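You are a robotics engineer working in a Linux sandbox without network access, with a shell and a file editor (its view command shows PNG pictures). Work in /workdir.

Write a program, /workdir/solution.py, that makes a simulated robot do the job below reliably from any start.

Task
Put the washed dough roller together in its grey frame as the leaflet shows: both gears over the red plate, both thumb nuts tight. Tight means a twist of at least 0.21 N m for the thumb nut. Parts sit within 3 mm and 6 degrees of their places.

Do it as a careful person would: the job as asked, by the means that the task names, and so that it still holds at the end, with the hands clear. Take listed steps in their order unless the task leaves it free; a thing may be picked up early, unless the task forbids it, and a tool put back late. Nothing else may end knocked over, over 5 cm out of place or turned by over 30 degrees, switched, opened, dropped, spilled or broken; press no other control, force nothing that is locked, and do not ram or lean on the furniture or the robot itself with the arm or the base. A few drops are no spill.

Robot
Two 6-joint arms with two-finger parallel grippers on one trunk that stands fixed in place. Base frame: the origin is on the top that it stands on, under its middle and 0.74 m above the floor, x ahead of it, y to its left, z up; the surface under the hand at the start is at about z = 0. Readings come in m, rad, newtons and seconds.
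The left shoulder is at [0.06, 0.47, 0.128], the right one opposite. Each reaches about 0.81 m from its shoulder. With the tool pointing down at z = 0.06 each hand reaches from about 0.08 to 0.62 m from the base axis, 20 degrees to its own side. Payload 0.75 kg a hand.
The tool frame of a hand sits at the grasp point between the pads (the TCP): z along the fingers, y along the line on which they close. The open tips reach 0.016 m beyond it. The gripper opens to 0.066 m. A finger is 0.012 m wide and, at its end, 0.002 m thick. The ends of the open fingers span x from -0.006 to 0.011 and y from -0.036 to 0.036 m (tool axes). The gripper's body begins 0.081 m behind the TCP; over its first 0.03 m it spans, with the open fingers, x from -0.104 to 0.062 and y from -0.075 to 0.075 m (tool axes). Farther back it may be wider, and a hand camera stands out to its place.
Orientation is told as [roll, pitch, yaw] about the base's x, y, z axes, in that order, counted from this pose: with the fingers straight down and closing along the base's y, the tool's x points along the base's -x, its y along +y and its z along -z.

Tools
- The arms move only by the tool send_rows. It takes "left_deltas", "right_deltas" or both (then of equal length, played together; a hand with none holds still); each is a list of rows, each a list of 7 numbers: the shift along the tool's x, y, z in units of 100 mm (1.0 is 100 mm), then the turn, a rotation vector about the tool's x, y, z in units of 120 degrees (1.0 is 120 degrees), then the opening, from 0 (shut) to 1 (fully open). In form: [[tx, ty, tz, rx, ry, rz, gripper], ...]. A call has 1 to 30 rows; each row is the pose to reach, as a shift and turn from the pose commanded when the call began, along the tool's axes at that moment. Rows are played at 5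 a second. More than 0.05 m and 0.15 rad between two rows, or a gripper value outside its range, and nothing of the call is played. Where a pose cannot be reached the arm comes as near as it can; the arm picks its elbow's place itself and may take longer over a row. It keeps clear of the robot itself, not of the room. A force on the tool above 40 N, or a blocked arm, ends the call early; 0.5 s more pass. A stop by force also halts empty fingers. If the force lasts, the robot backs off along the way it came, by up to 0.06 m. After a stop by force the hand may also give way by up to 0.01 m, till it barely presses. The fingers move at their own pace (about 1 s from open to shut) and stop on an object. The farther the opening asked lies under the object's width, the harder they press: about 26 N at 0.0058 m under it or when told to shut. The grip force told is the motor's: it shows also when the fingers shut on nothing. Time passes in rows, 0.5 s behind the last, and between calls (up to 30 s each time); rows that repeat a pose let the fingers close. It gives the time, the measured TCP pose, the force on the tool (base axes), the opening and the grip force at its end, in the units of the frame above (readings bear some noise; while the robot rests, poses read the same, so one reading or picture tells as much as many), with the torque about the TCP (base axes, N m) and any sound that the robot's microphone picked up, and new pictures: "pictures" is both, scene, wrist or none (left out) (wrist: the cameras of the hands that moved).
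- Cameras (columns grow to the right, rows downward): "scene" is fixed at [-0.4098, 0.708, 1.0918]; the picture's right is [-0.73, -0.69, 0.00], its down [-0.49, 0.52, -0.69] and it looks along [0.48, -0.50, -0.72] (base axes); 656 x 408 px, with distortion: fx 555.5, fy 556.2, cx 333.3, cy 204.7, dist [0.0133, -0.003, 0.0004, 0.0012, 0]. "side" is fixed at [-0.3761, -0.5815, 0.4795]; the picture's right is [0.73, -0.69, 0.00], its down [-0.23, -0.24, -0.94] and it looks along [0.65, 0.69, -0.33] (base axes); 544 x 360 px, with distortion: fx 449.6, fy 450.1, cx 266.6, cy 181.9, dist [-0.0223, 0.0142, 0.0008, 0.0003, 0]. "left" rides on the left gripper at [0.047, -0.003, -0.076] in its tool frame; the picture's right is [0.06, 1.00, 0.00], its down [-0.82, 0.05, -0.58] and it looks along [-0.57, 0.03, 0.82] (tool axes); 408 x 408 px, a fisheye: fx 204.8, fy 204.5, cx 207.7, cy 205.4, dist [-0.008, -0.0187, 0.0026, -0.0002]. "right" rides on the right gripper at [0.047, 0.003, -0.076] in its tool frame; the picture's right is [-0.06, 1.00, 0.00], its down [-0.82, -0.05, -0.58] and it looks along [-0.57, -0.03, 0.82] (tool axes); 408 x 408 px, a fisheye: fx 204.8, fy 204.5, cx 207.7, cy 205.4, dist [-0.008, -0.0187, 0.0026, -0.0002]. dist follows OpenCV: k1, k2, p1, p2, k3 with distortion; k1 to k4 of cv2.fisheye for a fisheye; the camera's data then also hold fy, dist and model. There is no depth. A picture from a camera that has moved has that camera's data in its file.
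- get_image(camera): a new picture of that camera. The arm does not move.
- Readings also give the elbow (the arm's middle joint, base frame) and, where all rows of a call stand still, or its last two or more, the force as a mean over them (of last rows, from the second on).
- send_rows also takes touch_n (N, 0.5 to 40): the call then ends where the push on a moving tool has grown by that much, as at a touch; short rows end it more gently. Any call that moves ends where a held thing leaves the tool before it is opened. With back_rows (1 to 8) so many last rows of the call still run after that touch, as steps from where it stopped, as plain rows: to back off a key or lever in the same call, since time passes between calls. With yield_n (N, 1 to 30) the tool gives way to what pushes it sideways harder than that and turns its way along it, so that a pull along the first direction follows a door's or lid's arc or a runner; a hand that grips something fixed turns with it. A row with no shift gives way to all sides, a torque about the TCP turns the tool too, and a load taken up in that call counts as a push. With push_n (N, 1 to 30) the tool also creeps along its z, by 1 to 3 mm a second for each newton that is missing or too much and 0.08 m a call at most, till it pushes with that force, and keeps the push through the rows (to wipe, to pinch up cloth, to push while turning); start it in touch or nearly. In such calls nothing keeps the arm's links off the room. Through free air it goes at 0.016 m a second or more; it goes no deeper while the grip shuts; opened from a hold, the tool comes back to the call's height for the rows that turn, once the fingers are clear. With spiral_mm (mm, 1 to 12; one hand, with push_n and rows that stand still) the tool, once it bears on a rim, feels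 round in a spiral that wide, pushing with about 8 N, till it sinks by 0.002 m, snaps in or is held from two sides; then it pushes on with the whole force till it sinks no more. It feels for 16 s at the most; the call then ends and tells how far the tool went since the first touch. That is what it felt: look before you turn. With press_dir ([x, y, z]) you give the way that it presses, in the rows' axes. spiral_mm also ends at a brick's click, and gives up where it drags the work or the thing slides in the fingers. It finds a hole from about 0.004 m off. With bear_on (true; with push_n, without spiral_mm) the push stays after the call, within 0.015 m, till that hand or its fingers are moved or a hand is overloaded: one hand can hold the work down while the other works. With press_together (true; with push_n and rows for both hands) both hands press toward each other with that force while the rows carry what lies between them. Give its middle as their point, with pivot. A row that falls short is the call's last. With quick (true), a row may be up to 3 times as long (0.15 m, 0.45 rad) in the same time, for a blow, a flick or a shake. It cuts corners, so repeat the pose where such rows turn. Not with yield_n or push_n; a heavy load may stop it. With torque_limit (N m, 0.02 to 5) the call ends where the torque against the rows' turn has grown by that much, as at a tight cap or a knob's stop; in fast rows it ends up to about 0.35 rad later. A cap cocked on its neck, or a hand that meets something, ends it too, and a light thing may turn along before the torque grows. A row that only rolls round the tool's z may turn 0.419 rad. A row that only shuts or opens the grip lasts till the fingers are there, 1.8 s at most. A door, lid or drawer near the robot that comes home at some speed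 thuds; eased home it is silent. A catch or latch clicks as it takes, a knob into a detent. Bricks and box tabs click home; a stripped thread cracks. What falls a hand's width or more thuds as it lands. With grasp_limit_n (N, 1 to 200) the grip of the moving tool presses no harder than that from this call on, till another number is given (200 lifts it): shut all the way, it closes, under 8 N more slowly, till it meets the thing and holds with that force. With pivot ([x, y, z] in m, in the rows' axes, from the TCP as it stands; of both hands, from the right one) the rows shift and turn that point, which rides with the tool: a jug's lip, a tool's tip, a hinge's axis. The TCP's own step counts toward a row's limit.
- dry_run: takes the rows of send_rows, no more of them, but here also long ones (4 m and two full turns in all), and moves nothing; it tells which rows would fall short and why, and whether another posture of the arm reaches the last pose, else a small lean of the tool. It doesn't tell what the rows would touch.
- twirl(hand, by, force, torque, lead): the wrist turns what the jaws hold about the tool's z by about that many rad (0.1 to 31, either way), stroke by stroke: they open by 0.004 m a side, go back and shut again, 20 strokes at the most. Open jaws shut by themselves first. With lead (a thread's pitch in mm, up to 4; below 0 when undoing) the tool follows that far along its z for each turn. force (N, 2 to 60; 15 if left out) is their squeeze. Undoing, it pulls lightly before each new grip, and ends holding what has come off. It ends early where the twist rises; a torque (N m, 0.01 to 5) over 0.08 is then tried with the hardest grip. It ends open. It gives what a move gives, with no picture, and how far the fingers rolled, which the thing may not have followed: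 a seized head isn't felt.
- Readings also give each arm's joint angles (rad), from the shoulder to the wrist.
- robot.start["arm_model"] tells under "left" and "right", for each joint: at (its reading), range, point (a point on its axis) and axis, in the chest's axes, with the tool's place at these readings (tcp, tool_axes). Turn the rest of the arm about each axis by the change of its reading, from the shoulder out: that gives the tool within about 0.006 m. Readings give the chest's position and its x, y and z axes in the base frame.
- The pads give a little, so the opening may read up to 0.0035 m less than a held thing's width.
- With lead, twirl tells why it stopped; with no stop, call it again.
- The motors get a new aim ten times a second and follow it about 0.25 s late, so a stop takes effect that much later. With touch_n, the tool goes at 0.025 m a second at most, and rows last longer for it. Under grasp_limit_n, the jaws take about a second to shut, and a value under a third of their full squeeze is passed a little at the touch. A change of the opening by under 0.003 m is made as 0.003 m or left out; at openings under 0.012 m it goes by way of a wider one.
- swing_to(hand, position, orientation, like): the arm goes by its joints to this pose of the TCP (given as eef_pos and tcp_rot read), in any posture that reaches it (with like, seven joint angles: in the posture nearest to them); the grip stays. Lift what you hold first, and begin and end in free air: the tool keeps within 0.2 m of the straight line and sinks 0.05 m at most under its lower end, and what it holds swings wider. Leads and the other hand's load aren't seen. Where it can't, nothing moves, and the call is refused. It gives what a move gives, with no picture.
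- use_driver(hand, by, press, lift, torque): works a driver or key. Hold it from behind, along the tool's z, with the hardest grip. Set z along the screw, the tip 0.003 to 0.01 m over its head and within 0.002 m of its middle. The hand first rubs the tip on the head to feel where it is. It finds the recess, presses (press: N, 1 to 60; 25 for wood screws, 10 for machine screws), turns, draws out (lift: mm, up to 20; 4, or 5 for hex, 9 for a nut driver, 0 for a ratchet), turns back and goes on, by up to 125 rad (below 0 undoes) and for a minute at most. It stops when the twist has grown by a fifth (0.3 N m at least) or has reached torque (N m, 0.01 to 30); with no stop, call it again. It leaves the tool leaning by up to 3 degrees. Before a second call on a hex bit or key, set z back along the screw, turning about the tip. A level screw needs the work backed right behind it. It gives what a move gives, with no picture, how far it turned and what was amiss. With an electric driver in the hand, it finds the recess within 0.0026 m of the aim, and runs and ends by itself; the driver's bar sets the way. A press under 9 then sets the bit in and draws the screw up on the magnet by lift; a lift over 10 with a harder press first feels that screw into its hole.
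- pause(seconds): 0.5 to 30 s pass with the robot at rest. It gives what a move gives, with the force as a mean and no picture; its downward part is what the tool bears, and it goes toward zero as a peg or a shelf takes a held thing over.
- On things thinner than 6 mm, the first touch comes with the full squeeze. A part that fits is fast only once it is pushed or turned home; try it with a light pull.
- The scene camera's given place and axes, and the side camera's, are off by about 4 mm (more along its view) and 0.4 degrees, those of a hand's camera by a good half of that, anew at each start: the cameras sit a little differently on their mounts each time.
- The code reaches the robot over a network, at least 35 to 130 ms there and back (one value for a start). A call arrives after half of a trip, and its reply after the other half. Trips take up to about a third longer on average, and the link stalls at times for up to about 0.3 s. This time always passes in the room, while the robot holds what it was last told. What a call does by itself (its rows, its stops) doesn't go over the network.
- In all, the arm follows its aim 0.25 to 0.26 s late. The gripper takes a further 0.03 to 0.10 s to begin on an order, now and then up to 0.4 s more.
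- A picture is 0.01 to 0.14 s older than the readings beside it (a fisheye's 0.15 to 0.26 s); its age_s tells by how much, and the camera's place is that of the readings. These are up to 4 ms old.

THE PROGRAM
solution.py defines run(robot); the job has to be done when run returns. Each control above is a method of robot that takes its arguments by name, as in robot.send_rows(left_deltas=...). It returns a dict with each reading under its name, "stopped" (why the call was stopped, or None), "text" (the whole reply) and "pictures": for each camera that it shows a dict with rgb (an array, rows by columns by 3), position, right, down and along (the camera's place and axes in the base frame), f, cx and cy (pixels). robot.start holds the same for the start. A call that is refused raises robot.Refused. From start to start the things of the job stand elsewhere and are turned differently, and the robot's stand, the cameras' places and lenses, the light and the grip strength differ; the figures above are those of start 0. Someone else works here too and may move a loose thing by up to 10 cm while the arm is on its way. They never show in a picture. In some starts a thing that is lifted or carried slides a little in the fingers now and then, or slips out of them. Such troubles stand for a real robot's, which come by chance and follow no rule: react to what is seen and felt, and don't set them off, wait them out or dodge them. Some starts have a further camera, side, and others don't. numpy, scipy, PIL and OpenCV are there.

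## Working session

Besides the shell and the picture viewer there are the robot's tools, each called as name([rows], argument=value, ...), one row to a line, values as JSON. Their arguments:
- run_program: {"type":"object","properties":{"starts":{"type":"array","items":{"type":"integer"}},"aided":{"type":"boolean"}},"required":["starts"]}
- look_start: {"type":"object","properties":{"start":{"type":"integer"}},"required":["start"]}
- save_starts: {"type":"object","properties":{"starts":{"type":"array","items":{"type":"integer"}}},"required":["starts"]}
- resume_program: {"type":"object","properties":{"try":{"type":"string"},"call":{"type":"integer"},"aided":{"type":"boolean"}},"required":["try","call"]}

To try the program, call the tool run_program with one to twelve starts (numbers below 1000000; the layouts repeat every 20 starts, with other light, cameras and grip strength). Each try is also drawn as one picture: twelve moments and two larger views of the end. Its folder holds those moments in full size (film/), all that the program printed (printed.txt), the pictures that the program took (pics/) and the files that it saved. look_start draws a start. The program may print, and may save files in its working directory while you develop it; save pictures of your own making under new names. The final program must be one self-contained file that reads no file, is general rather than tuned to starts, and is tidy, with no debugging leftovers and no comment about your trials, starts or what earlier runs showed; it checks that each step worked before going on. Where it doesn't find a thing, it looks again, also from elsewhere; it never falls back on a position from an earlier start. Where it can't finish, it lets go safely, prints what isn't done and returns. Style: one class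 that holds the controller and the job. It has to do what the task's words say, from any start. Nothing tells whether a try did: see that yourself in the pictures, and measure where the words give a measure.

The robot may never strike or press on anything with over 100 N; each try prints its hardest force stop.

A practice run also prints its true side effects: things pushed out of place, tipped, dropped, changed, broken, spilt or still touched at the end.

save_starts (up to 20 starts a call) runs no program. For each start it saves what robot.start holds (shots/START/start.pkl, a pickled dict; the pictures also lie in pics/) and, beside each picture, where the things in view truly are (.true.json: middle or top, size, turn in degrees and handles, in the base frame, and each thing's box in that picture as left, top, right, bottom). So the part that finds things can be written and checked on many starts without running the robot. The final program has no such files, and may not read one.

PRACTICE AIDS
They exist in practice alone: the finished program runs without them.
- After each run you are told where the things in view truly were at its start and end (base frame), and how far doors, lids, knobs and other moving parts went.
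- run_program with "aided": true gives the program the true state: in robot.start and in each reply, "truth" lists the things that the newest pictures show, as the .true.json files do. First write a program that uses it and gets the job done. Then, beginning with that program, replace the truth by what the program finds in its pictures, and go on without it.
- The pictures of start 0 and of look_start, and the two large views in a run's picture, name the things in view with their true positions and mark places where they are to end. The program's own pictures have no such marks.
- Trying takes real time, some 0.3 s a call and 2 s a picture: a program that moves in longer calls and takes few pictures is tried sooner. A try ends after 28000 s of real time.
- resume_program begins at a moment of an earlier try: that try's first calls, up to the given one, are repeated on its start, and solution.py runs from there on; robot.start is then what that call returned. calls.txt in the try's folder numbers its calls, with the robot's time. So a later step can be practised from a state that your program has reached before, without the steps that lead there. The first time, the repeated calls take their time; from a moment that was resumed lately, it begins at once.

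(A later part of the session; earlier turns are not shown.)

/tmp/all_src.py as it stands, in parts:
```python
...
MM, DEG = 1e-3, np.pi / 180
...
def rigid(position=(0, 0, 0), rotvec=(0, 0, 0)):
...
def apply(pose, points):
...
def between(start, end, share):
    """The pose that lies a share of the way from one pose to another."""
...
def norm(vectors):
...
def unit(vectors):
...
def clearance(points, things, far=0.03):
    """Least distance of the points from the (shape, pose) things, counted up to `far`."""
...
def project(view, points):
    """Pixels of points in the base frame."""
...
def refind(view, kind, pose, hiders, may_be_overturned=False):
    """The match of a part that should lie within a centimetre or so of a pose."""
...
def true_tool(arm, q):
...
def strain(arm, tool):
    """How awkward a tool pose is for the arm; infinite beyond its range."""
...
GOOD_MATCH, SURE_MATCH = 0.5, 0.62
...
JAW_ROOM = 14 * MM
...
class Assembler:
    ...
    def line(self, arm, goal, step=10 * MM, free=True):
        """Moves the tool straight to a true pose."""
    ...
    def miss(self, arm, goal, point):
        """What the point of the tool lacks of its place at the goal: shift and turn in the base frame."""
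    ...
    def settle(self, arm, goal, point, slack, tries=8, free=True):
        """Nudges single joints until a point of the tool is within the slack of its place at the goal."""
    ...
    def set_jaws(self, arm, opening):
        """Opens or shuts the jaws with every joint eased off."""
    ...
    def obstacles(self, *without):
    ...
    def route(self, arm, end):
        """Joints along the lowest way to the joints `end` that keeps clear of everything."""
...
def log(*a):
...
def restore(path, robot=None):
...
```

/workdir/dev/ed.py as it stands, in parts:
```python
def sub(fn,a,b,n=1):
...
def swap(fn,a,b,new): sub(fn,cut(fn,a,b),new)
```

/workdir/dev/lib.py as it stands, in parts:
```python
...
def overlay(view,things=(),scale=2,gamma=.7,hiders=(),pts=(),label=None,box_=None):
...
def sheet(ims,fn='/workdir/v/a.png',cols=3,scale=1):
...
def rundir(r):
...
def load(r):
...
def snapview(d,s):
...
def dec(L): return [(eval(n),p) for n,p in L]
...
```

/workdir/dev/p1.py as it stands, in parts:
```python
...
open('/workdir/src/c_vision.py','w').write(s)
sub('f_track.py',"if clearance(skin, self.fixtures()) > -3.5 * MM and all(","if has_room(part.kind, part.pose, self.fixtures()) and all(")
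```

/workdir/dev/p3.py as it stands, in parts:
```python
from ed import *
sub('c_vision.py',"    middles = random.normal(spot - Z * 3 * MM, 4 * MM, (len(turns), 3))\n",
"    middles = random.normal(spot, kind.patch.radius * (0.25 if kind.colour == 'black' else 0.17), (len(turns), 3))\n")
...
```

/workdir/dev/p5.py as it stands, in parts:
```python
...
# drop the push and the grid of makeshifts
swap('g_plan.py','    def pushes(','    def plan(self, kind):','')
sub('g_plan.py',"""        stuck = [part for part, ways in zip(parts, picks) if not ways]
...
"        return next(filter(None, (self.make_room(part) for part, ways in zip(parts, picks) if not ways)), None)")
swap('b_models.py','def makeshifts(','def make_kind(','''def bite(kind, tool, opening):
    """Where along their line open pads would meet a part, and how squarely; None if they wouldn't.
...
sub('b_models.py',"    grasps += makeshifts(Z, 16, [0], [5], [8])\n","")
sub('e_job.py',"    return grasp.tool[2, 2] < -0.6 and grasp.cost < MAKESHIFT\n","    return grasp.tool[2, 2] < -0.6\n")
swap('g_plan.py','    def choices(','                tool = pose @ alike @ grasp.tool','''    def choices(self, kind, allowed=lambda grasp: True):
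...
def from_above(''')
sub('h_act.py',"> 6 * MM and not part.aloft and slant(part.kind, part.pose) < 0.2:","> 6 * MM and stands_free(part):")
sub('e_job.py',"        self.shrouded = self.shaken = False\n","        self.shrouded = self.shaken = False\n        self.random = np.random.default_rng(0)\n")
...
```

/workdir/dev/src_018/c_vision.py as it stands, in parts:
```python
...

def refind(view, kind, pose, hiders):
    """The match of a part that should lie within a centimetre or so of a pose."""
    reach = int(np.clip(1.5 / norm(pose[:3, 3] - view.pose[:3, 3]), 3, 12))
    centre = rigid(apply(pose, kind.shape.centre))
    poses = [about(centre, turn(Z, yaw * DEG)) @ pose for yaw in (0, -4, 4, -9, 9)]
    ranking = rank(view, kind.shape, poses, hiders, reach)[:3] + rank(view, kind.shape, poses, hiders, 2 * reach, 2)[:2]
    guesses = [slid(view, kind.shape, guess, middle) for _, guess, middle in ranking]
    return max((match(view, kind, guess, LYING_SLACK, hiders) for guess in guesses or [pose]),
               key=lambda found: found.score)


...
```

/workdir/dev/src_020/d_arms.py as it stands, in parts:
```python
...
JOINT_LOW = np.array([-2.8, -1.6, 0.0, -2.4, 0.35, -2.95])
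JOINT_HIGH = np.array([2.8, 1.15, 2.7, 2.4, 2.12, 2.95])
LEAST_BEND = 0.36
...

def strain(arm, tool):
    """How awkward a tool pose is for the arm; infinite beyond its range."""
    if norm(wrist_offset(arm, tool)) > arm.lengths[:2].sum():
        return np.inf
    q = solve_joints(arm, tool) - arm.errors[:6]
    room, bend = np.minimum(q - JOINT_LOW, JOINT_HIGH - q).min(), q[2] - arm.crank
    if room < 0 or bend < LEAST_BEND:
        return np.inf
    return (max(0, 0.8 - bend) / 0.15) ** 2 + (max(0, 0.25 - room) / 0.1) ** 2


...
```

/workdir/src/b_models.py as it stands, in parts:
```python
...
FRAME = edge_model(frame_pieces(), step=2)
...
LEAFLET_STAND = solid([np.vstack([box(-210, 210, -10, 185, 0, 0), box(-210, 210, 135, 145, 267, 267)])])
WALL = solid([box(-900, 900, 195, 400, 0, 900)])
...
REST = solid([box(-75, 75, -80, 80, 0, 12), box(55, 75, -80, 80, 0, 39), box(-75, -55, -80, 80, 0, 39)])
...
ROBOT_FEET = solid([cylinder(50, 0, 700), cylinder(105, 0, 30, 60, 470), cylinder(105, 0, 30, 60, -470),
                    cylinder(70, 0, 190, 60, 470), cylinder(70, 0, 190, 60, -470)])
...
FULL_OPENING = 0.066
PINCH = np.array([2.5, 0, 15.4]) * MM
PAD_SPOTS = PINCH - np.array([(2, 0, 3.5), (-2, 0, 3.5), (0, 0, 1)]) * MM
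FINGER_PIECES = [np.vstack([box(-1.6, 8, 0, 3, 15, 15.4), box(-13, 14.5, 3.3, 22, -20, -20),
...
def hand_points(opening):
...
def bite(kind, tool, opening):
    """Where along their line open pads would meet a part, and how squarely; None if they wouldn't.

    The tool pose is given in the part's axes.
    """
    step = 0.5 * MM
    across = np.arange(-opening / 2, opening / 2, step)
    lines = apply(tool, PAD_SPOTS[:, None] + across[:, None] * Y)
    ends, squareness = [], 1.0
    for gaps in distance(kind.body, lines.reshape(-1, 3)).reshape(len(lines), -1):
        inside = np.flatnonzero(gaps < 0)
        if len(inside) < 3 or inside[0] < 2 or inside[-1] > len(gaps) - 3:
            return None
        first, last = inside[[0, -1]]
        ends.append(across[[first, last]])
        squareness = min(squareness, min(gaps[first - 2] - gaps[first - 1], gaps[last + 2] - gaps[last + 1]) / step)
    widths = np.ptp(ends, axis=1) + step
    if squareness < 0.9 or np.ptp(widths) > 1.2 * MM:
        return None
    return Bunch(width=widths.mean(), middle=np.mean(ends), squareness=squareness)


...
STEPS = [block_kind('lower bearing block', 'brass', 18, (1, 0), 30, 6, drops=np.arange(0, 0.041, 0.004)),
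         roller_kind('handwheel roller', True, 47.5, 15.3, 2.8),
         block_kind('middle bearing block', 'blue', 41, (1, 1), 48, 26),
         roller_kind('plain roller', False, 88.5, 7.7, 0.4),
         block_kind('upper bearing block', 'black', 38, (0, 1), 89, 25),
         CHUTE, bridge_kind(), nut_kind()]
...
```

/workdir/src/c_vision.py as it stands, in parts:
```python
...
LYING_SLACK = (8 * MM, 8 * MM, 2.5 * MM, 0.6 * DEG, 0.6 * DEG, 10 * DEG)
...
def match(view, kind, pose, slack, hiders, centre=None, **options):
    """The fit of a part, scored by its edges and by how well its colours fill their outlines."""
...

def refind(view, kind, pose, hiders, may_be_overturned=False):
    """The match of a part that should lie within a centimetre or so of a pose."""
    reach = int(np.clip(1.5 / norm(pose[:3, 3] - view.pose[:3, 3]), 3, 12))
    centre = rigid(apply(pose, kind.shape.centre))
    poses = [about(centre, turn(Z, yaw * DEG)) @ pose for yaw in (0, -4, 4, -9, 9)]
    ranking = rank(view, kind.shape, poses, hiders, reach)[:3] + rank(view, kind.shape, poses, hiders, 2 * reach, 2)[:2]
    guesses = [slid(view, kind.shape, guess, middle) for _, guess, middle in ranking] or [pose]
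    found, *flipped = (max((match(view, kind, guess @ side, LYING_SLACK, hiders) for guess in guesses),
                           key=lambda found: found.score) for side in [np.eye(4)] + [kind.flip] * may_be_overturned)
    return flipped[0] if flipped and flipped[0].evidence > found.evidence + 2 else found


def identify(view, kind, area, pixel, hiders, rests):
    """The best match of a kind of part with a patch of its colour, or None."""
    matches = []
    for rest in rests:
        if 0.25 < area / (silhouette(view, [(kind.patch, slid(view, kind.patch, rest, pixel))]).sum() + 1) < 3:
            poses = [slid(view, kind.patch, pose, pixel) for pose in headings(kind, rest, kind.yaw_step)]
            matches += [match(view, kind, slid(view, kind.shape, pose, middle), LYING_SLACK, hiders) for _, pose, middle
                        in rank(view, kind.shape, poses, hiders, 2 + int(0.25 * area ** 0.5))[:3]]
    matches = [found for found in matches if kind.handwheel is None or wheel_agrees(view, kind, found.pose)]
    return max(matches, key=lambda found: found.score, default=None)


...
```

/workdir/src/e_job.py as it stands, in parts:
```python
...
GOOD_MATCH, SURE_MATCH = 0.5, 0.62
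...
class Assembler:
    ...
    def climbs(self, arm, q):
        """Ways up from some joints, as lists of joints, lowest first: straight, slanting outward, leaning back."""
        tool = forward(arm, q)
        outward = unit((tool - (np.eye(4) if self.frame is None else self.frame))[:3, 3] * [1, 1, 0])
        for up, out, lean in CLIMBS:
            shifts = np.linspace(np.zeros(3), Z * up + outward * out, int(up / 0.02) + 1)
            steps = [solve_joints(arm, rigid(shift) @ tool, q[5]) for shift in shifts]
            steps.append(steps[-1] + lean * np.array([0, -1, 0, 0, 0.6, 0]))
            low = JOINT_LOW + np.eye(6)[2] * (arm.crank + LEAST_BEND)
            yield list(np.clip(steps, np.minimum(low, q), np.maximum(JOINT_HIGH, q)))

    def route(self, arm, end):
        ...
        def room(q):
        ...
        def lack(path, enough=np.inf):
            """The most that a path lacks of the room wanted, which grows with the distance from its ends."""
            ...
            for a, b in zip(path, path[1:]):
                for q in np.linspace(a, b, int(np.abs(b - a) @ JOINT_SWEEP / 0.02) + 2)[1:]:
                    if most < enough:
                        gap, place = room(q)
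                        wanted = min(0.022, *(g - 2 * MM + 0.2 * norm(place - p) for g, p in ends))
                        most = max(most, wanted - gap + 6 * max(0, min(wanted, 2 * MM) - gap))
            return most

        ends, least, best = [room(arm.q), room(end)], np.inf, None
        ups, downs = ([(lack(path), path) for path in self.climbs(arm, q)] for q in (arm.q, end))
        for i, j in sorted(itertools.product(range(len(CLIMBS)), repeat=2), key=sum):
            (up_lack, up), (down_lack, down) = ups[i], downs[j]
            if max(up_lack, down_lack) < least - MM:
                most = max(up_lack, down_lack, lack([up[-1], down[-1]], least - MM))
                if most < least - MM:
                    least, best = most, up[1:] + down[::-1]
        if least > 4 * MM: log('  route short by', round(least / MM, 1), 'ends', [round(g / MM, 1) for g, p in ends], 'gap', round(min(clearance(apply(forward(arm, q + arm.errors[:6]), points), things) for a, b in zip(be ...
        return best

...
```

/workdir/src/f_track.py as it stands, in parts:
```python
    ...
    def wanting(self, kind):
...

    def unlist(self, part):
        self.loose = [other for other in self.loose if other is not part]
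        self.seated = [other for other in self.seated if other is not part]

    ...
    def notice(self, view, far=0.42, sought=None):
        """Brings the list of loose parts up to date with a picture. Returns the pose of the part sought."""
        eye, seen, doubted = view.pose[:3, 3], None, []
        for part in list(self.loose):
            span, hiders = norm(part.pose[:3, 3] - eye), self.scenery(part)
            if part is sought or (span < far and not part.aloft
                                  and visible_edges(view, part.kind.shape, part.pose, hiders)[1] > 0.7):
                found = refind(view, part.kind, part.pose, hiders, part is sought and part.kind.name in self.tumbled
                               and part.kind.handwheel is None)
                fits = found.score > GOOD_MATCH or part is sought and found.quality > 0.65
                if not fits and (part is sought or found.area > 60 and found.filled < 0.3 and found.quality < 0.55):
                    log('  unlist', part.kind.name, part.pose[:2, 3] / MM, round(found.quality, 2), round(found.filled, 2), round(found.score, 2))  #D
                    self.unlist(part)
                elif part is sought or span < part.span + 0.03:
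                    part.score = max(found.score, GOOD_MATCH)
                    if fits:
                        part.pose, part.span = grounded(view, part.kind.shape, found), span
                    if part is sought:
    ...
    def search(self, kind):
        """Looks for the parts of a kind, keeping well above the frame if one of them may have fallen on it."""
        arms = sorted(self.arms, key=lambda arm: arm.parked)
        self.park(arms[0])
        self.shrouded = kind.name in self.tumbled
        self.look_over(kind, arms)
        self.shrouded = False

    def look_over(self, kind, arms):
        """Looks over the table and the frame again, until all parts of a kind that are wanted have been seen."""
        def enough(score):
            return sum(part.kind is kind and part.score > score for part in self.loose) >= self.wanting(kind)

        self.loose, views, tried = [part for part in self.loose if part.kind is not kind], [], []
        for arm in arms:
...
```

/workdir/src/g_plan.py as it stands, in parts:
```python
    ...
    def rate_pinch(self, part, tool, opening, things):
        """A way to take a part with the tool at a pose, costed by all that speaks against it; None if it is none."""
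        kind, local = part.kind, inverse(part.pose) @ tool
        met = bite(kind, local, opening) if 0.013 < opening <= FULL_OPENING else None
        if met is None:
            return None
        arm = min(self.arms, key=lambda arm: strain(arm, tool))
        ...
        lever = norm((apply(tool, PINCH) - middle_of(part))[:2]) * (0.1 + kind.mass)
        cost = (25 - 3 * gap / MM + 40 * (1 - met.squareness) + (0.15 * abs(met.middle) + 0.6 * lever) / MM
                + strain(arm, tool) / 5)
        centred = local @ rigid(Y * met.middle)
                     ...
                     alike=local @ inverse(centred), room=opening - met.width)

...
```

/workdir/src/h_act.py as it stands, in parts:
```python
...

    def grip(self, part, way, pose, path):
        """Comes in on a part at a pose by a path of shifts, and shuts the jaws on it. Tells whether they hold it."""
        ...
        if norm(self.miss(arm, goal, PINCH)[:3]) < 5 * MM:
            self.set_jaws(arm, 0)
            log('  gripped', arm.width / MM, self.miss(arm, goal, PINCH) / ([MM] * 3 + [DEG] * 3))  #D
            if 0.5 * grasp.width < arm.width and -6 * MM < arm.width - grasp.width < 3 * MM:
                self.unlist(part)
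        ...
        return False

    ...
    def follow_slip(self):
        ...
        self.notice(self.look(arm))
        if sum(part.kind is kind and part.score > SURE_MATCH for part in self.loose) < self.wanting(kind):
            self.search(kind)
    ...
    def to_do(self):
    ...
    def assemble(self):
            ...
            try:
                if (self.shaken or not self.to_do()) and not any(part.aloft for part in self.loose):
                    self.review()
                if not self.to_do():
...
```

```bash
cd /workdir/dev && cat > p6.py <<'E'
from ed import *
sub('b_models.py',"""    if squareness < 0.9 or np.ptp(widths) > 1.2 * MM:
        return None
    return Bunch(width=widths.mean(), middle=np.mean(ends), squareness=squareness)""",
"""    flaw = 20 * (1 - squareness) + 2 * np.ptp(widths) / MM
    return Bunch(width=widths.mean(), middle=np.mean(ends), flaw=flaw) if flaw < 8 and squareness > 0.75 else None""")
sub('b_models.py','Where along their line open pads would meet a part, and how squarely; None if they wouldn\'t.','Where along their line open pads would meet a part, and how poorly; None if they wouldn\'t hold it.')
sub('g_plan.py',"""        cost = (25 - 3 * gap / MM + 40 * (1 - met.squareness) + (0.15 * abs(met.middle) + 0.6 * lever) / MM
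                + strain(arm, tool) / 5)""","""        cost = 25 + met.flaw + (0.15 * abs(met.middle) + 0.6 * lever - 3 * gap) / MM + strain(arm, tool) / 5""")
sub('g_plan.py',"            if met:\n","            if met and met.flaw < random.uniform(1, 8):\n")
sub('b_models.py',"[(2, 0, 3.5), (-2, 0, 3.5), (0, 0, 1)]","[(2, 0, 3.2), (-2, 0, 3.2), (0, 0, 1)]")
# careful approach
swap('h_act.py','    def grip(self','            self.set_jaws(arm, 0)','''    def creep(self, arm, goal):
        """Goes straight to a pose in short steps, and gives up where the hand is held back."""
        start, count = arm.tool, int(norm((goal - arm.tool)[:3, 3]) / 0.01) + 1
        for k in range(count):
            pose = between(start, goal, (k + 1) / count)
            if not self.line(arm, pose, free=False) or norm(self.miss(arm, pose, PINCH)[:3]) > 6 * MM:
                return False
        return True

    def come_in(self, arm, goal, path, tight):
        """Brings the open hand to a grasp by a path of shifts. Tells whether it got there."""
        slack, over = [1.5 * MM] * 2 + [1.2 * MM] + [1.5 * DEG] * 3, rigid(0.8 * path[-1] + 0.2 * path[-2]) @ goal
        if self.line(arm, over):
            if tight:
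                slack = np.multiply(slack, 0.6)
                self.settle(arm, over, PINCH, slack)
            if all((self.creep if tight else self.line)(arm, rigid(shift) @ goal) for shift in path[-2::-1]):
                self.settle(arm, goal, PINCH, slack, 5, free=not tight)
        return norm(self.miss(arm, goal, PINCH)[:3]) < 5 * MM

    def grip(self, part, way, pose, path):
        """Comes in on a part at a pose and shuts the jaws on it. Tells whether they hold it."""
        arm, grasp = way.arm, way.grasp
        goal = pose @ way.alike @ grasp.tool
        arm.grip = min(1.0, (grasp.width + way.room) / FULL_OPENING)
        if self.come_in(arm, goal, path, part.aloft or way.room < JAW_ROOM / 2):
''')
sub('h_act.py',"-6 * MM < arm.width - grasp.width < 3 * MM:","-6 * MM < arm.width - grasp.width < (3 + 3 * part.aloft) * MM:")
# the shroud only for large parts; no review while the fallen part is unaccounted for
sub('f_track.py',"        self.shrouded = kind.name in self.tumbled\n","        self.shrouded = kind.name in self.tumbled and kind.shape.radius > 0.05\n")
sub('f_track.py',"keeping well above the frame if one of them may have fallen on it","keeping well above the frame if a large one may have fallen on it")
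sub('f_track.py','''    def unlist(self, part):''','''    def all_seen(self, kind, score=0.0):
        """Whether as many loose parts of a kind are known, with more than a score, as are still wanted."""
        return sum(part.kind is kind and part.score > score for part in self.loose) >= self.wanting(kind)

    def unlist(self, part):''')
sub('f_track.py','''        def enough(score):
            return sum(part.kind is kind and part.score > score for part in self.loose) >= self.wanting(kind)

''','')
sub('f_track.py','enough(','self.all_seen(kind, ',5)
sub('h_act.py',"        if sum(part.kind is kind and part.score > SURE_MATCH for part in self.loose) < self.wanting(kind):","        if not self.all_seen(kind, SURE_MATCH):")
sub('h_act.py',"""                if (self.shaken or not self.to_do()) and not any(part.aloft for part in self.loose):
""","""                cleared = all(map(self.all_seen, self.to_do()[:1])) and not any(part.aloft for part in self.loose)
                if cleared and (self.shaken or not self.to_do()):
""")
E
python p6.py; (timeout 550 python t32.py 0 1 16 inner > /tmp/o1 &); timeout 550 python t32.py 0 2 16 inner | grep "None\|lower"; sleep 15; grep "None\|lower" /tmp/o1; cd ..; python build.py dev 'runs/019_start9/state_707_slip.pkl'
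```

```text
[ 320.   70.] [  6.  17.] x 84 -> 0 None 13s
lower bearing block 15 16
[ 320.   70.] [-39.  11.] z 79 -> 0 None 18s
[320. -30.] [-8. 13.] x 61 -> 0 None 14s
lower bearing block 14 16
2302 lines
```

resume_program(try="019_start9", call=707, aided=true)

```text
start 9: the program ran to its end; ended at 1834 s after 278 calls; force stops 0; side effects: none; picture: runs/023_start9/film.png
truly, at the start (base frame, m): lower bearing block middle [0.119, -0.212, 0.009], turned 95.0 degrees; lower bearing block middle [0.299, -0.304, 0.009], turned 21.0 degrees; middle bearing block middle [0.224, -0.173, 0.021], turned 72.0 degrees; middle bearing block middle [0.146, -0.143, 0.021], turned -176.0 degrees; upper bearing block middle [0.36, -0.308, 0.019], turned 4.0 degrees; upper bearing block middle [0.228, -0.255, 0.019], turned -116.0 degrees; handwheel roller middle [0.202, 0.317, 0.036], turned -94.0 degrees; plain roller middle [0.292, 0.319, 0.036], turned -94.0 degrees; dough chute middle [0.392, 0.162, 0.017], turned -104.0 degrees; dough chute middle [0.374, -0.159, 0.017], turned -71.0 degrees; bridge bar middle [0.432, -0.012, 0.006], turned -90.0 degrees; thumb nut middle [0.037, 0.097, 0.008], turned 14.0 degrees; thumb nut middle [0.436, -0.342, 0.008], turned -102.0 degrees; roller rest middle [0.247, 0.328, 0.02], turned -94.0 degrees
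truly, at the end (base frame, m): lower bearing block middle [0.27, 0.085, 0.039], turned 90.0 degrees; lower bearing block middle [0.27, -0.045, 0.039], turned 90.0 degrees; middle bearing block middle [0.27, -0.045, 0.069], turned 90.0 degrees; middle bearing block middle [0.27, 0.085, 0.069], turned 90.0 degrees; upper bearing block middle [0.27, -0.045, 0.108], turned -90.0 degrees; upper bearing block middle [0.27, 0.085, 0.108], turned 90.0 degrees; handwheel roller middle [0.27, 0.005, 0.048], turned -90.0 degrees; plain roller middle [0.27, 0.014, 0.089], turned -90.0 degrees; dough chute middle [0.323, 0.02, 0.063], turned 90.0 degrees; dough chute middle [0.217, 0.02, 0.063], turned 89.0 degrees; bridge bar middle [0.27, 0.021, 0.134], turned -90.0 degrees; thumb nut middle [0.243, 0.085, 0.148], turned 58.0 degrees; thumb nut middle [0.297, -0.045, 0.148], turned 76.0 degrees; roller rest middle [0.249, 0.328, 0.02], turned -94.0 degrees
calls 985 pics 30 cpu 118
```

```bash
cd /workdir && grep -v "frame 0\|settle\|CHECKPOINT\|joint 6" runs/023_start9/log.txt | cut -c1-170 | head -50
```

```text
707 p0  SLIP thumb nut [ 151.4 78. 154.6]
713 p2    check dough chute 0.76 0.96 0.76 1.0 [-0.6 -0.4 0.9 -0.3 0.2 0.1]
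717 p3    check dough chute 0.78 0.97 0.78 1.0 [ 0.1 -0.2 0.5 -0. 0. 0.4]
717 p3  PLAN thumb nut left from [ 176.6 43.5 0. ] to [-65. -27.] via (([ 100., 100.]), ([ 0., 0., 1.])) cost 9.4=8.1+0.3+0.0 tilt 20 drop 0.0
720 p4    close look 0.77 [-2.4 -0.1 0. -0. -0. -5.3] z -5.4
722 p5    close look 0.77 [ 0. 0.2 0. -0. 0. -11.6] z -4.8
722 p5  PLAN thumb nut left from [ 174.3 43.6 0. ] to [-65. -27.] via (([ 100., 100.]), ([ 0., 0., 1.])) cost 5.7=3.5+1.2+0.0 tilt 40 drop 0.0
724 p6    close look 0.79 [-2. 0.5 -0. 0. -0. 1.6] z -4.9
726 p7    close look 0.79 [-0.4 -0.2 0. 0. -0. 5.9] z -5.9
726 p7  PLAN thumb nut left from [ 172.1 44.6 0. ] to [-65. -27.] via (([ 100., 100.]), ([ 0., 0., 1.])) cost 7.1=5.7+0.3+0.0 tilt 20 drop 0.0
729 p8    close look 0.79 [ 5.5 -1. 16. 179.6 -12.3 -0. ] z -2.6
729 p8  PLAN thumb nut right from [ 177.4 42.6 16. ] to [-65. -27.] via (([ 96. , -106.9]), ([-1., 0., 0.])) cost 92.1=7.8+2.5+0.0 tilt 40 drop 0.0
731 p8    route short by 10.8 ends [30.0, 4.6] gap 6.1
734 p9    close look 0.8 [ 1.3 -2.2 0. -0. -0. 4.8] z -3.9
743 p9    gripped 28.1 [-0. -1.3 -3.1 -0.6 -0.4 -0. ]
745 p10   held 0.73 0.72 0.79 [ 0.8 -0.3 -1.9 0.2 2.2 0.3] w 28.1
745 p10   route short by 324.7 ends [-2.5, 0.6] gap -40.7
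749 p11   held 0.76 0.92 0.88 [ 0.5 0.1 1.9 -0.3 2.1 -0. ] w 27.0
751 p11   set down [-0.6 -1.2 1.3 -0.7 0.2 -0.1]
754 p11 PLAN thumb nut left from [ 96. -106.9 15. ] to [-65. -27.] via (([ 100., 100.]), ([ 0., 0., 1.])) cost 9.0=6.8+1.2+0.0 tilt 50 drop 0.0
756 p11   route short by 8.4 ends [30.0, 11.7] gap 13.3
759 p12   close look 0.83 [ 0. -0.8 0.4 -2.4 0. 0. ] z -1.9
764 p12   gripped 27.0 [ 1.6 -3.5 0.9 -0.9 -0.3 0.5]
766 p13   held 0.79 0.86 0.81 [-0.3 0.5 -1.1 -0.5 -0.5 -0.4] w 27.0
766 p13   route short by 299.4 ends [2.4, 6.9] gap -37.2
767 p13 STOP send_rows heard: thud | stopped in row 6 (left hand): the held thing left the tool; the commanded pose is now the measured one at [ 72.6 -67.5 219.3] w 0.0
767 p13 SLIP thumb nut [ 61.6 -84.4 215.6]
775 p15   check dough chute 0.75 0.96 0.75 1.0 [-0.6 -0.7 0.8 -1. -0.2 -0.8]
779 p16   check dough chute 0.79 0.97 0.79 1.0 [ 0.2 -0.2 0.5 -0.1 -0.1 0.5]
779 p16 PLAN thumb nut right from [ 113.4 -238.2 0. ] to [-65. -27.] via (([ 120., 0.]), ([ 0., 0., 1.])) cost 1.0=0.0+0.0+0.0 tilt 0 drop 0.0
782 p17   close look 0.72 [ -0.9 -5.9 16. 179.3 16.4 0. ] z -2.3
782 p17 PLAN thumb nut right from [ 112.5 -244.1 16. ] to [-65. -27.] via (([ 96. , -106.9]), ([-1., 0., 0.])) cost 85.6=1.2+2.5+0.0 tilt 40 drop 0.0
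784 p18   close look 0.82 [-0.9 -0.7 0. 0. 0. -2.6] z -2.9
793 p18   gripped 27.0 [ 1.3 -0.9 -1.3 0.1 -0.9 -0.2]
795 p19   held 0.77 0.85 0.87 [ 0.4 -0.2 -0.5 -0.1 1.5 0.1] w 27.0
798 p20   held 0.78 0.9 0.85 [-0.4 -0.1 0.6 0.6 2.1 0.5] w 27.0
800 p20   set down [ 5.9 -3.2 1.3 -0.7 -1.7 -0.5]
803 p20 PLAN thumb nut left from [ 96. -106.9 15. ] to [-65. -27.] via (([ 100., 100.]), ([ 0., 0., 1.])) cost 9.0=6.8+1.2+0.0 tilt 50 drop 0.0
805 p20   route short by 9.3 ends [30.0, 11.7] gap 12.6
808 p21   close look 0.84 [ 0. 8.9 -3.1 -2.5 0. 0. ] z -2.2
810 p22   close look 0.83 [-0. 0.3 -1.1 0.5 0. -0. ] z -1.7
815 p22   gripped 27.0 [-0.3 -0. 1.4 -0.8 0.2 -0.4]
817 p23   held 0.81 0.87 0.83 [-0.1 0.6 -1. -0.3 1.2 -0.2] w 27.0
817 p23   route short by 331.6 ends [1.6, 5.6] gap -42.5
820 p24   held 0.79 0.88 0.83 [ 5.7 0. 4.9 -0.3 18.4 -0. ] w 27.0
822 p24   set down [ 0.2 1.2 -0.2 0.5 -0. -0.2]
825 p24 PLAN thumb nut left from [ 100. 100. 0.] to [-65. -27.] via None cost 1.0=0.0+1.0+0.0 tilt 0 drop 0.0
827 p25   close look 0.82 [ 4.3 1. 0. -0. 0. -0.6] z -0.1
832 p25   gripped 27.0 [ 0.3 0.5 0.1 -0.6 -0.2 0.2]
834 p26   held 0.8 0.91 0.72 [ 0.3 0.6 -0.8 -0.4 1.7 -0.1] w 27.0
```

```bash
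cd /workdir/dev && cat > t45.py <<'E'
from lib import *
d=load('023'); job,_,_=restore('/workdir/runs/023_start9/state_803_plan.pkl')
names={id(FRAME):'frame',id(LEAFLET_STAND):'leaflet',id(ROBOT_FEET):'robot',id(WALL):'wall',id(REST):'rest'}
for c0 in (745,766,817):
    M=[n for n in d['notes'] if n['tag']=='move']; i=[k for k,n in enumerate(M) if n['call']>c0][0]
    arm=[a for a in job.arms if a.name==M[i]['arm']][0]; arm.q=M[i-1]['q']; end=M[i]['want']; arm.width=.027; job.loose=[]
    print(arm.name,arm.q,end); t=time.time()
    path=[arm.q]+job.route(arm,end); print('%.1fs'%(time.time()-t),len(path))
    worst=min(((clearance(apply(true_tool(arm,q),hand_points(.027)),[t]),names.get(id(t[0]),'part'),tuple(q)) for a,b in zip(path,path[1:]) for q in np.linspace(a,b,20) for t in job.obstacles()))
    T=true_tool(arm,np.array(worst[2])); print(worst[:2],T[:3,3],T[:3,2])
E
python t45.py; cat > t46.py <<'E'
"""nut: upright against overturned in close looks"""
from lib import *
for r in sys.argv[1:]:
  d=load(r); k=STEPS[7]; ims=[]
  for l in open(rundir(r)+'/log.txt'):
    if 'PLAN' in l: nut='thumb' in l
    if 'close look' in l and nut:
        pic=int(re.findall(r'p(\d+)',l)[0]); s=[s for s in d['snaps'] if s['pic']==pic and s['tag']=='notice'][0]; v=snapview(d,s)
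        P=[p for sh,p in dec(s['things']) if sh is k.shape]
        if not P: continue
        p=min(P,key=lambda p:norm(p[:3,3]-v.pose[:3,3]))
        if abs(p[2,2])<.5: continue
        if p[2,2]<0: p=p@k.flip
        out=''
        for q in (p,p@k.flip):
            f=refind(v,k,q,dec(s['hiders'])); out+=' | q %.2f s %.2f ev %5.1f z %4.1f'%(f.quality,f.score,f.evidence,(apply(f.pose,k.shape.centre)[2]-.008)*1e3)
        print(r,pic,'view %2.0f'%(np.arccos(unit(v.pose[:3,3]-p[:3,3])[2])/DEG),out)
        u=project(v,apply(p,k.shape.centre)[None])[0]; ims.append(overlay(v,[],2.5,box_=(u[0]-32,u[1]-32,u[0]+32,u[1]+32),label=pic))
sheet(ims,cols=8)
E
python t46.py 018_start101 018_start105 018_start106 018_start110 019_start0 023
```

```text
right [ 1.6   0.91  0.85 -0.69  1.67 -1.08] [ 1.78 -0.04  2.53 -1.83  0.55  2.33]
  route short by 325.9 ends [1.0, 9.8] gap -40.8
4.9s 11
(np.float64(-0.04791108585568461), 'robot') [ 0.17 -0.01  0.3 ] [ 0.81 -0.11 -0.58]
left [-1.32  0.49  1.67 -1.12  0.61  1.63] [-1.31  0.2   1.62 -1.07  0.82  1.55]
  route short by 13.9 ends [8.2, -1.7] gap -2.3
0.5s 10
(np.float64(-0.0023620168903295546), 'robot') [ 0.08 -0.07  0.24] [-0.45 -0.71 -0.54]
left [-1.35  0.49  1.67 -1.1   0.57  1.6 ] [-1.82  0.12  2.19  0.95  0.86  1.24]
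  route short by 331.3 ends [1.8, 5.6] gap -42.5
1.8s 5
(np.float64(-0.04517993603704447), 'robot') [ 0.02  0.    0.21] [-0.43 -0.55 -0.72]
018_start101 109 view 19  | q 0.79 s 0.79 ev  47.0 z -0.5 | q 0.67 s 0.67 ev  35.3 z  4.4
018_start101 113 view 35  | q 0.83 s 0.83 ev  54.8 z  0.5 | q 0.63 s 0.63 ev  27.3 z  6.5
018_start101 116 view 19  | q 0.78 s 0.78 ev  44.9 z -2.7 | q 0.66 s 0.66 ev  33.1 z  2.4
018_start101 117 view 18  | q 0.79 s 0.79 ev  45.9 z -1.5 | q 0.68 s 0.68 ev  37.8 z  3.2
018_start105 69 view 17  | q 0.82 s 0.82 ev  50.4 z  0.2 | q 0.64 s 0.64 ev  28.9 z  5.2
018_start105 73 view 21  | q 0.83 s 0.83 ev  53.9 z -1.3 | q 0.62 s 0.62 ev  22.5 z  3.7
018_start106 66 view 18  | q 0.80 s 0.80 ev  48.0 z -0.2 | q 0.61 s 0.61 ev  20.2 z  4.7
018_start106 70 view 23  | q 0.81 s 0.81 ev  50.8 z -1.0 | q 0.68 s 0.68 ev  38.7 z  3.8
018_start110 75 view 18  | q 0.81 s 0.81 ev  51.2 z -0.9 | q 0.57 s 0.57 ev  10.0 z  4.1
018_start110 79 view 17  | q 0.80 s 0.80 ev  47.6 z  3.1 | q 0.64 s 0.64 ev  29.2 z  8.5
019_start0 99 view 18  | q 0.75 s 0.75 ev  39.4 z -1.3 | q 0.56 s 0.56 ev   8.8 z  3.7
019_start0 103 view 19  | q 0.80 s 0.80 ev  48.0 z -2.7 | q 0.61 s 0.61 ev  21.6 z  2.5
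023 4 view 29  | q 0.77 s 0.77 ev  44.9 z -5.5 | q 0.73 s 0.73 ev  53.3 z -0.7
023 5 view 29  | q 0.78 s 0.78 ev  44.2 z -5.0 | q 0.73 s 0.73 ev  52.0 z -0.8
023 6 view 42  | q 0.78 s 0.78 ev  45.9 z -4.9 | q 0.76 s 0.76 ev  57.3 z -0.2
023 7 view 43  | q 0.79 s 0.79 ev  47.5 z -5.8 | q 0.78 s 0.78 ev  62.3 z -1.4
023 8 view  3  | q 0.86 s 0.86 ev  33.7 z -6.3 | q 0.79 s 0.79 ev  38.9 z -2.6
023 9 view 10  | q 0.83 s 0.83 ev  44.9 z -8.1 | q 0.80 s 0.80 ev  54.5 z -3.9
023 17 view 15  | q 0.76 s 0.74 ev  40.3 z -6.8 | q 0.73 s 0.72 ev  51.4 z -2.3
023 18 view 10  | q 0.84 s 0.84 ev  45.7 z -7.1 | q 0.82 s 0.82 ev  62.7 z -2.9
023 25 view 19  | q 0.82 s 0.82 ev  52.7 z -0.1 | q 0.62 s 0.62 ev  24.5 z  5.0
```

View /workdir/v/a.png

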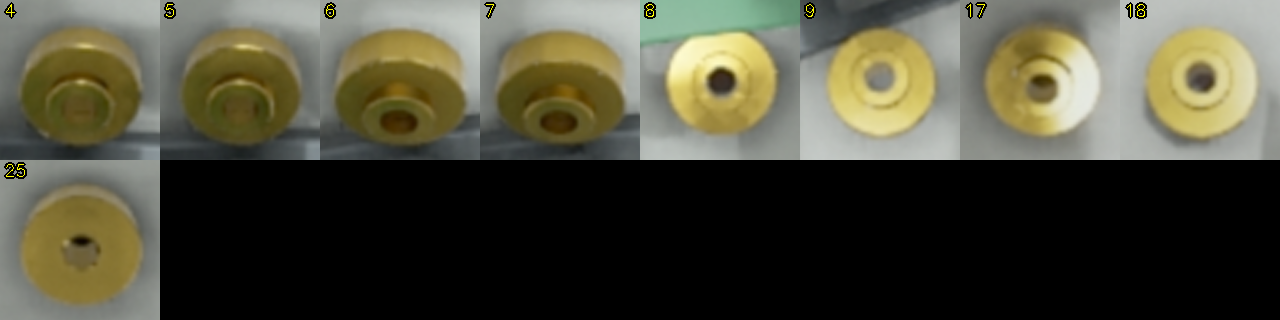

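```bash
cd /workdir/dev && cat > p7.py <<'E'
from ed import *
sub('c_vision.py',"def refind(view, kind, pose, hiders, may_be_overturned=False):","def refind(view, kind, pose, hiders):")
swap('c_vision.py',"    found, *flipped = (max(","def identify(",'''    return max((match(view, kind, guess, LYING_SLACK, hiders) for guess in guesses), key=lambda found: found.score)


def refind_either_way(view, kind, pose, hiders):
    """The match of a part that may also lie the other way up."""
    found, flipped = refind(view, kind, pose, hiders), refind(view, kind, pose @ kind.flip, hiders)
    return flipped if flipped.evidence > found.evidence + 2 and flipped.score > GOOD_MATCH else found


''')
sub('f_track.py',"""                found = refind(view, part.kind, part.pose, hiders, part is sought and part.kind.name in self.tumbled
                               and part.kind.handwheel is None)
""","""                unsure = part is sought and part.kind.name in self.tumbled and part.kind.handwheel is None
                found = (refind_either_way if unsure else refind)(view, part.kind, part.pose, hiders)
""")
sub('e_job.py',"""            low = JOINT_LOW + np.eye(6)[2] * (arm.crank + LEAST_BEND)
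            yield list(np.clip(steps, np.minimum(low, q), np.maximum(JOINT_HIGH, q)))
""","""            yield list(within_range(arm, steps, q))
""")
sub('d_arms.py',"def strain(",'''def within_range(arm, joints, known):
    """The joints kept to the arm's range, which takes in joints that it is known to reach."""
    low = JOINT_LOW + np.eye(6)[2] * (arm.crank + LEAST_BEND)
    return np.clip(joints, np.minimum(low, known), np.maximum(JOINT_HIGH, known))


def strain(''')
sub('e_job.py',"""        ends, least, best = [room(arm.q), room(end)], np.inf, None
""","""        def best_link(climbs, via):
            links = [(max(most, lack([path[-1], via], least)), path) for most, path in climbs[::3] if most < least]
            return min(links, key=lambda link: link[0], default=(np.inf, None))

        ends, least, best = [room(arm.q), room(end)], np.inf, None
""")
sub('e_job.py',"""        if least > 4 * MM: log('  route""","""        for spread in np.linspace(0.15, 0.5, 100):
            if least > 12 * MM:
                via = within_range(arm, self.random.normal((arm.q + end) / 2, spread), end)
                (up_lack, up), (down_lack, down) = best_link(ups, via), best_link(downs, via)
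                if max(up_lack, down_lack) < least - MM:
                    least, best = max(up_lack, down_lack), up[1:] + [via] + down[::-1]
        if least > 4 * MM: log('  route""")
E
python p7.py; python t45.py; cd ..; DROP=0.7 ONLY='[0]' UNTIL=0 python build.py dev
```

```text
right [ 1.6   0.91  0.85 -0.69  1.67 -1.08] [ 1.78 -0.04  2.53 -1.83  0.55  2.33]
  route short by 9.4 ends [1.0, 9.8] gap 4.9
9.9s 14
(np.float64(-0.0010794740691585196), 'part') [ 0.17  0.05  0.06] [ 0.59 -0.24 -0.77]
left [-1.32  0.49  1.67 -1.12  0.61  1.63] [-1.31  0.2   1.62 -1.07  0.82  1.55]
  route short by 7.2 ends [8.2, -1.7] gap -1.7
0.5s 5
(np.float64(-0.0018446823002833193), 'robot') [ 0.07 -0.07  0.24] [-0.48 -0.73 -0.49]
left [-1.35  0.49  1.67 -1.1   0.57  1.6 ] [-1.82  0.12  2.19  0.95  0.86  1.24]
  route short by 43.2 ends [1.8, 5.6] gap -1.3
7.6s 12
(np.float64(-0.003819939612345974), 'robot') [ 0.14  0.01  0.17] [ 0.02 -0.45 -0.89]
2323 lines
```

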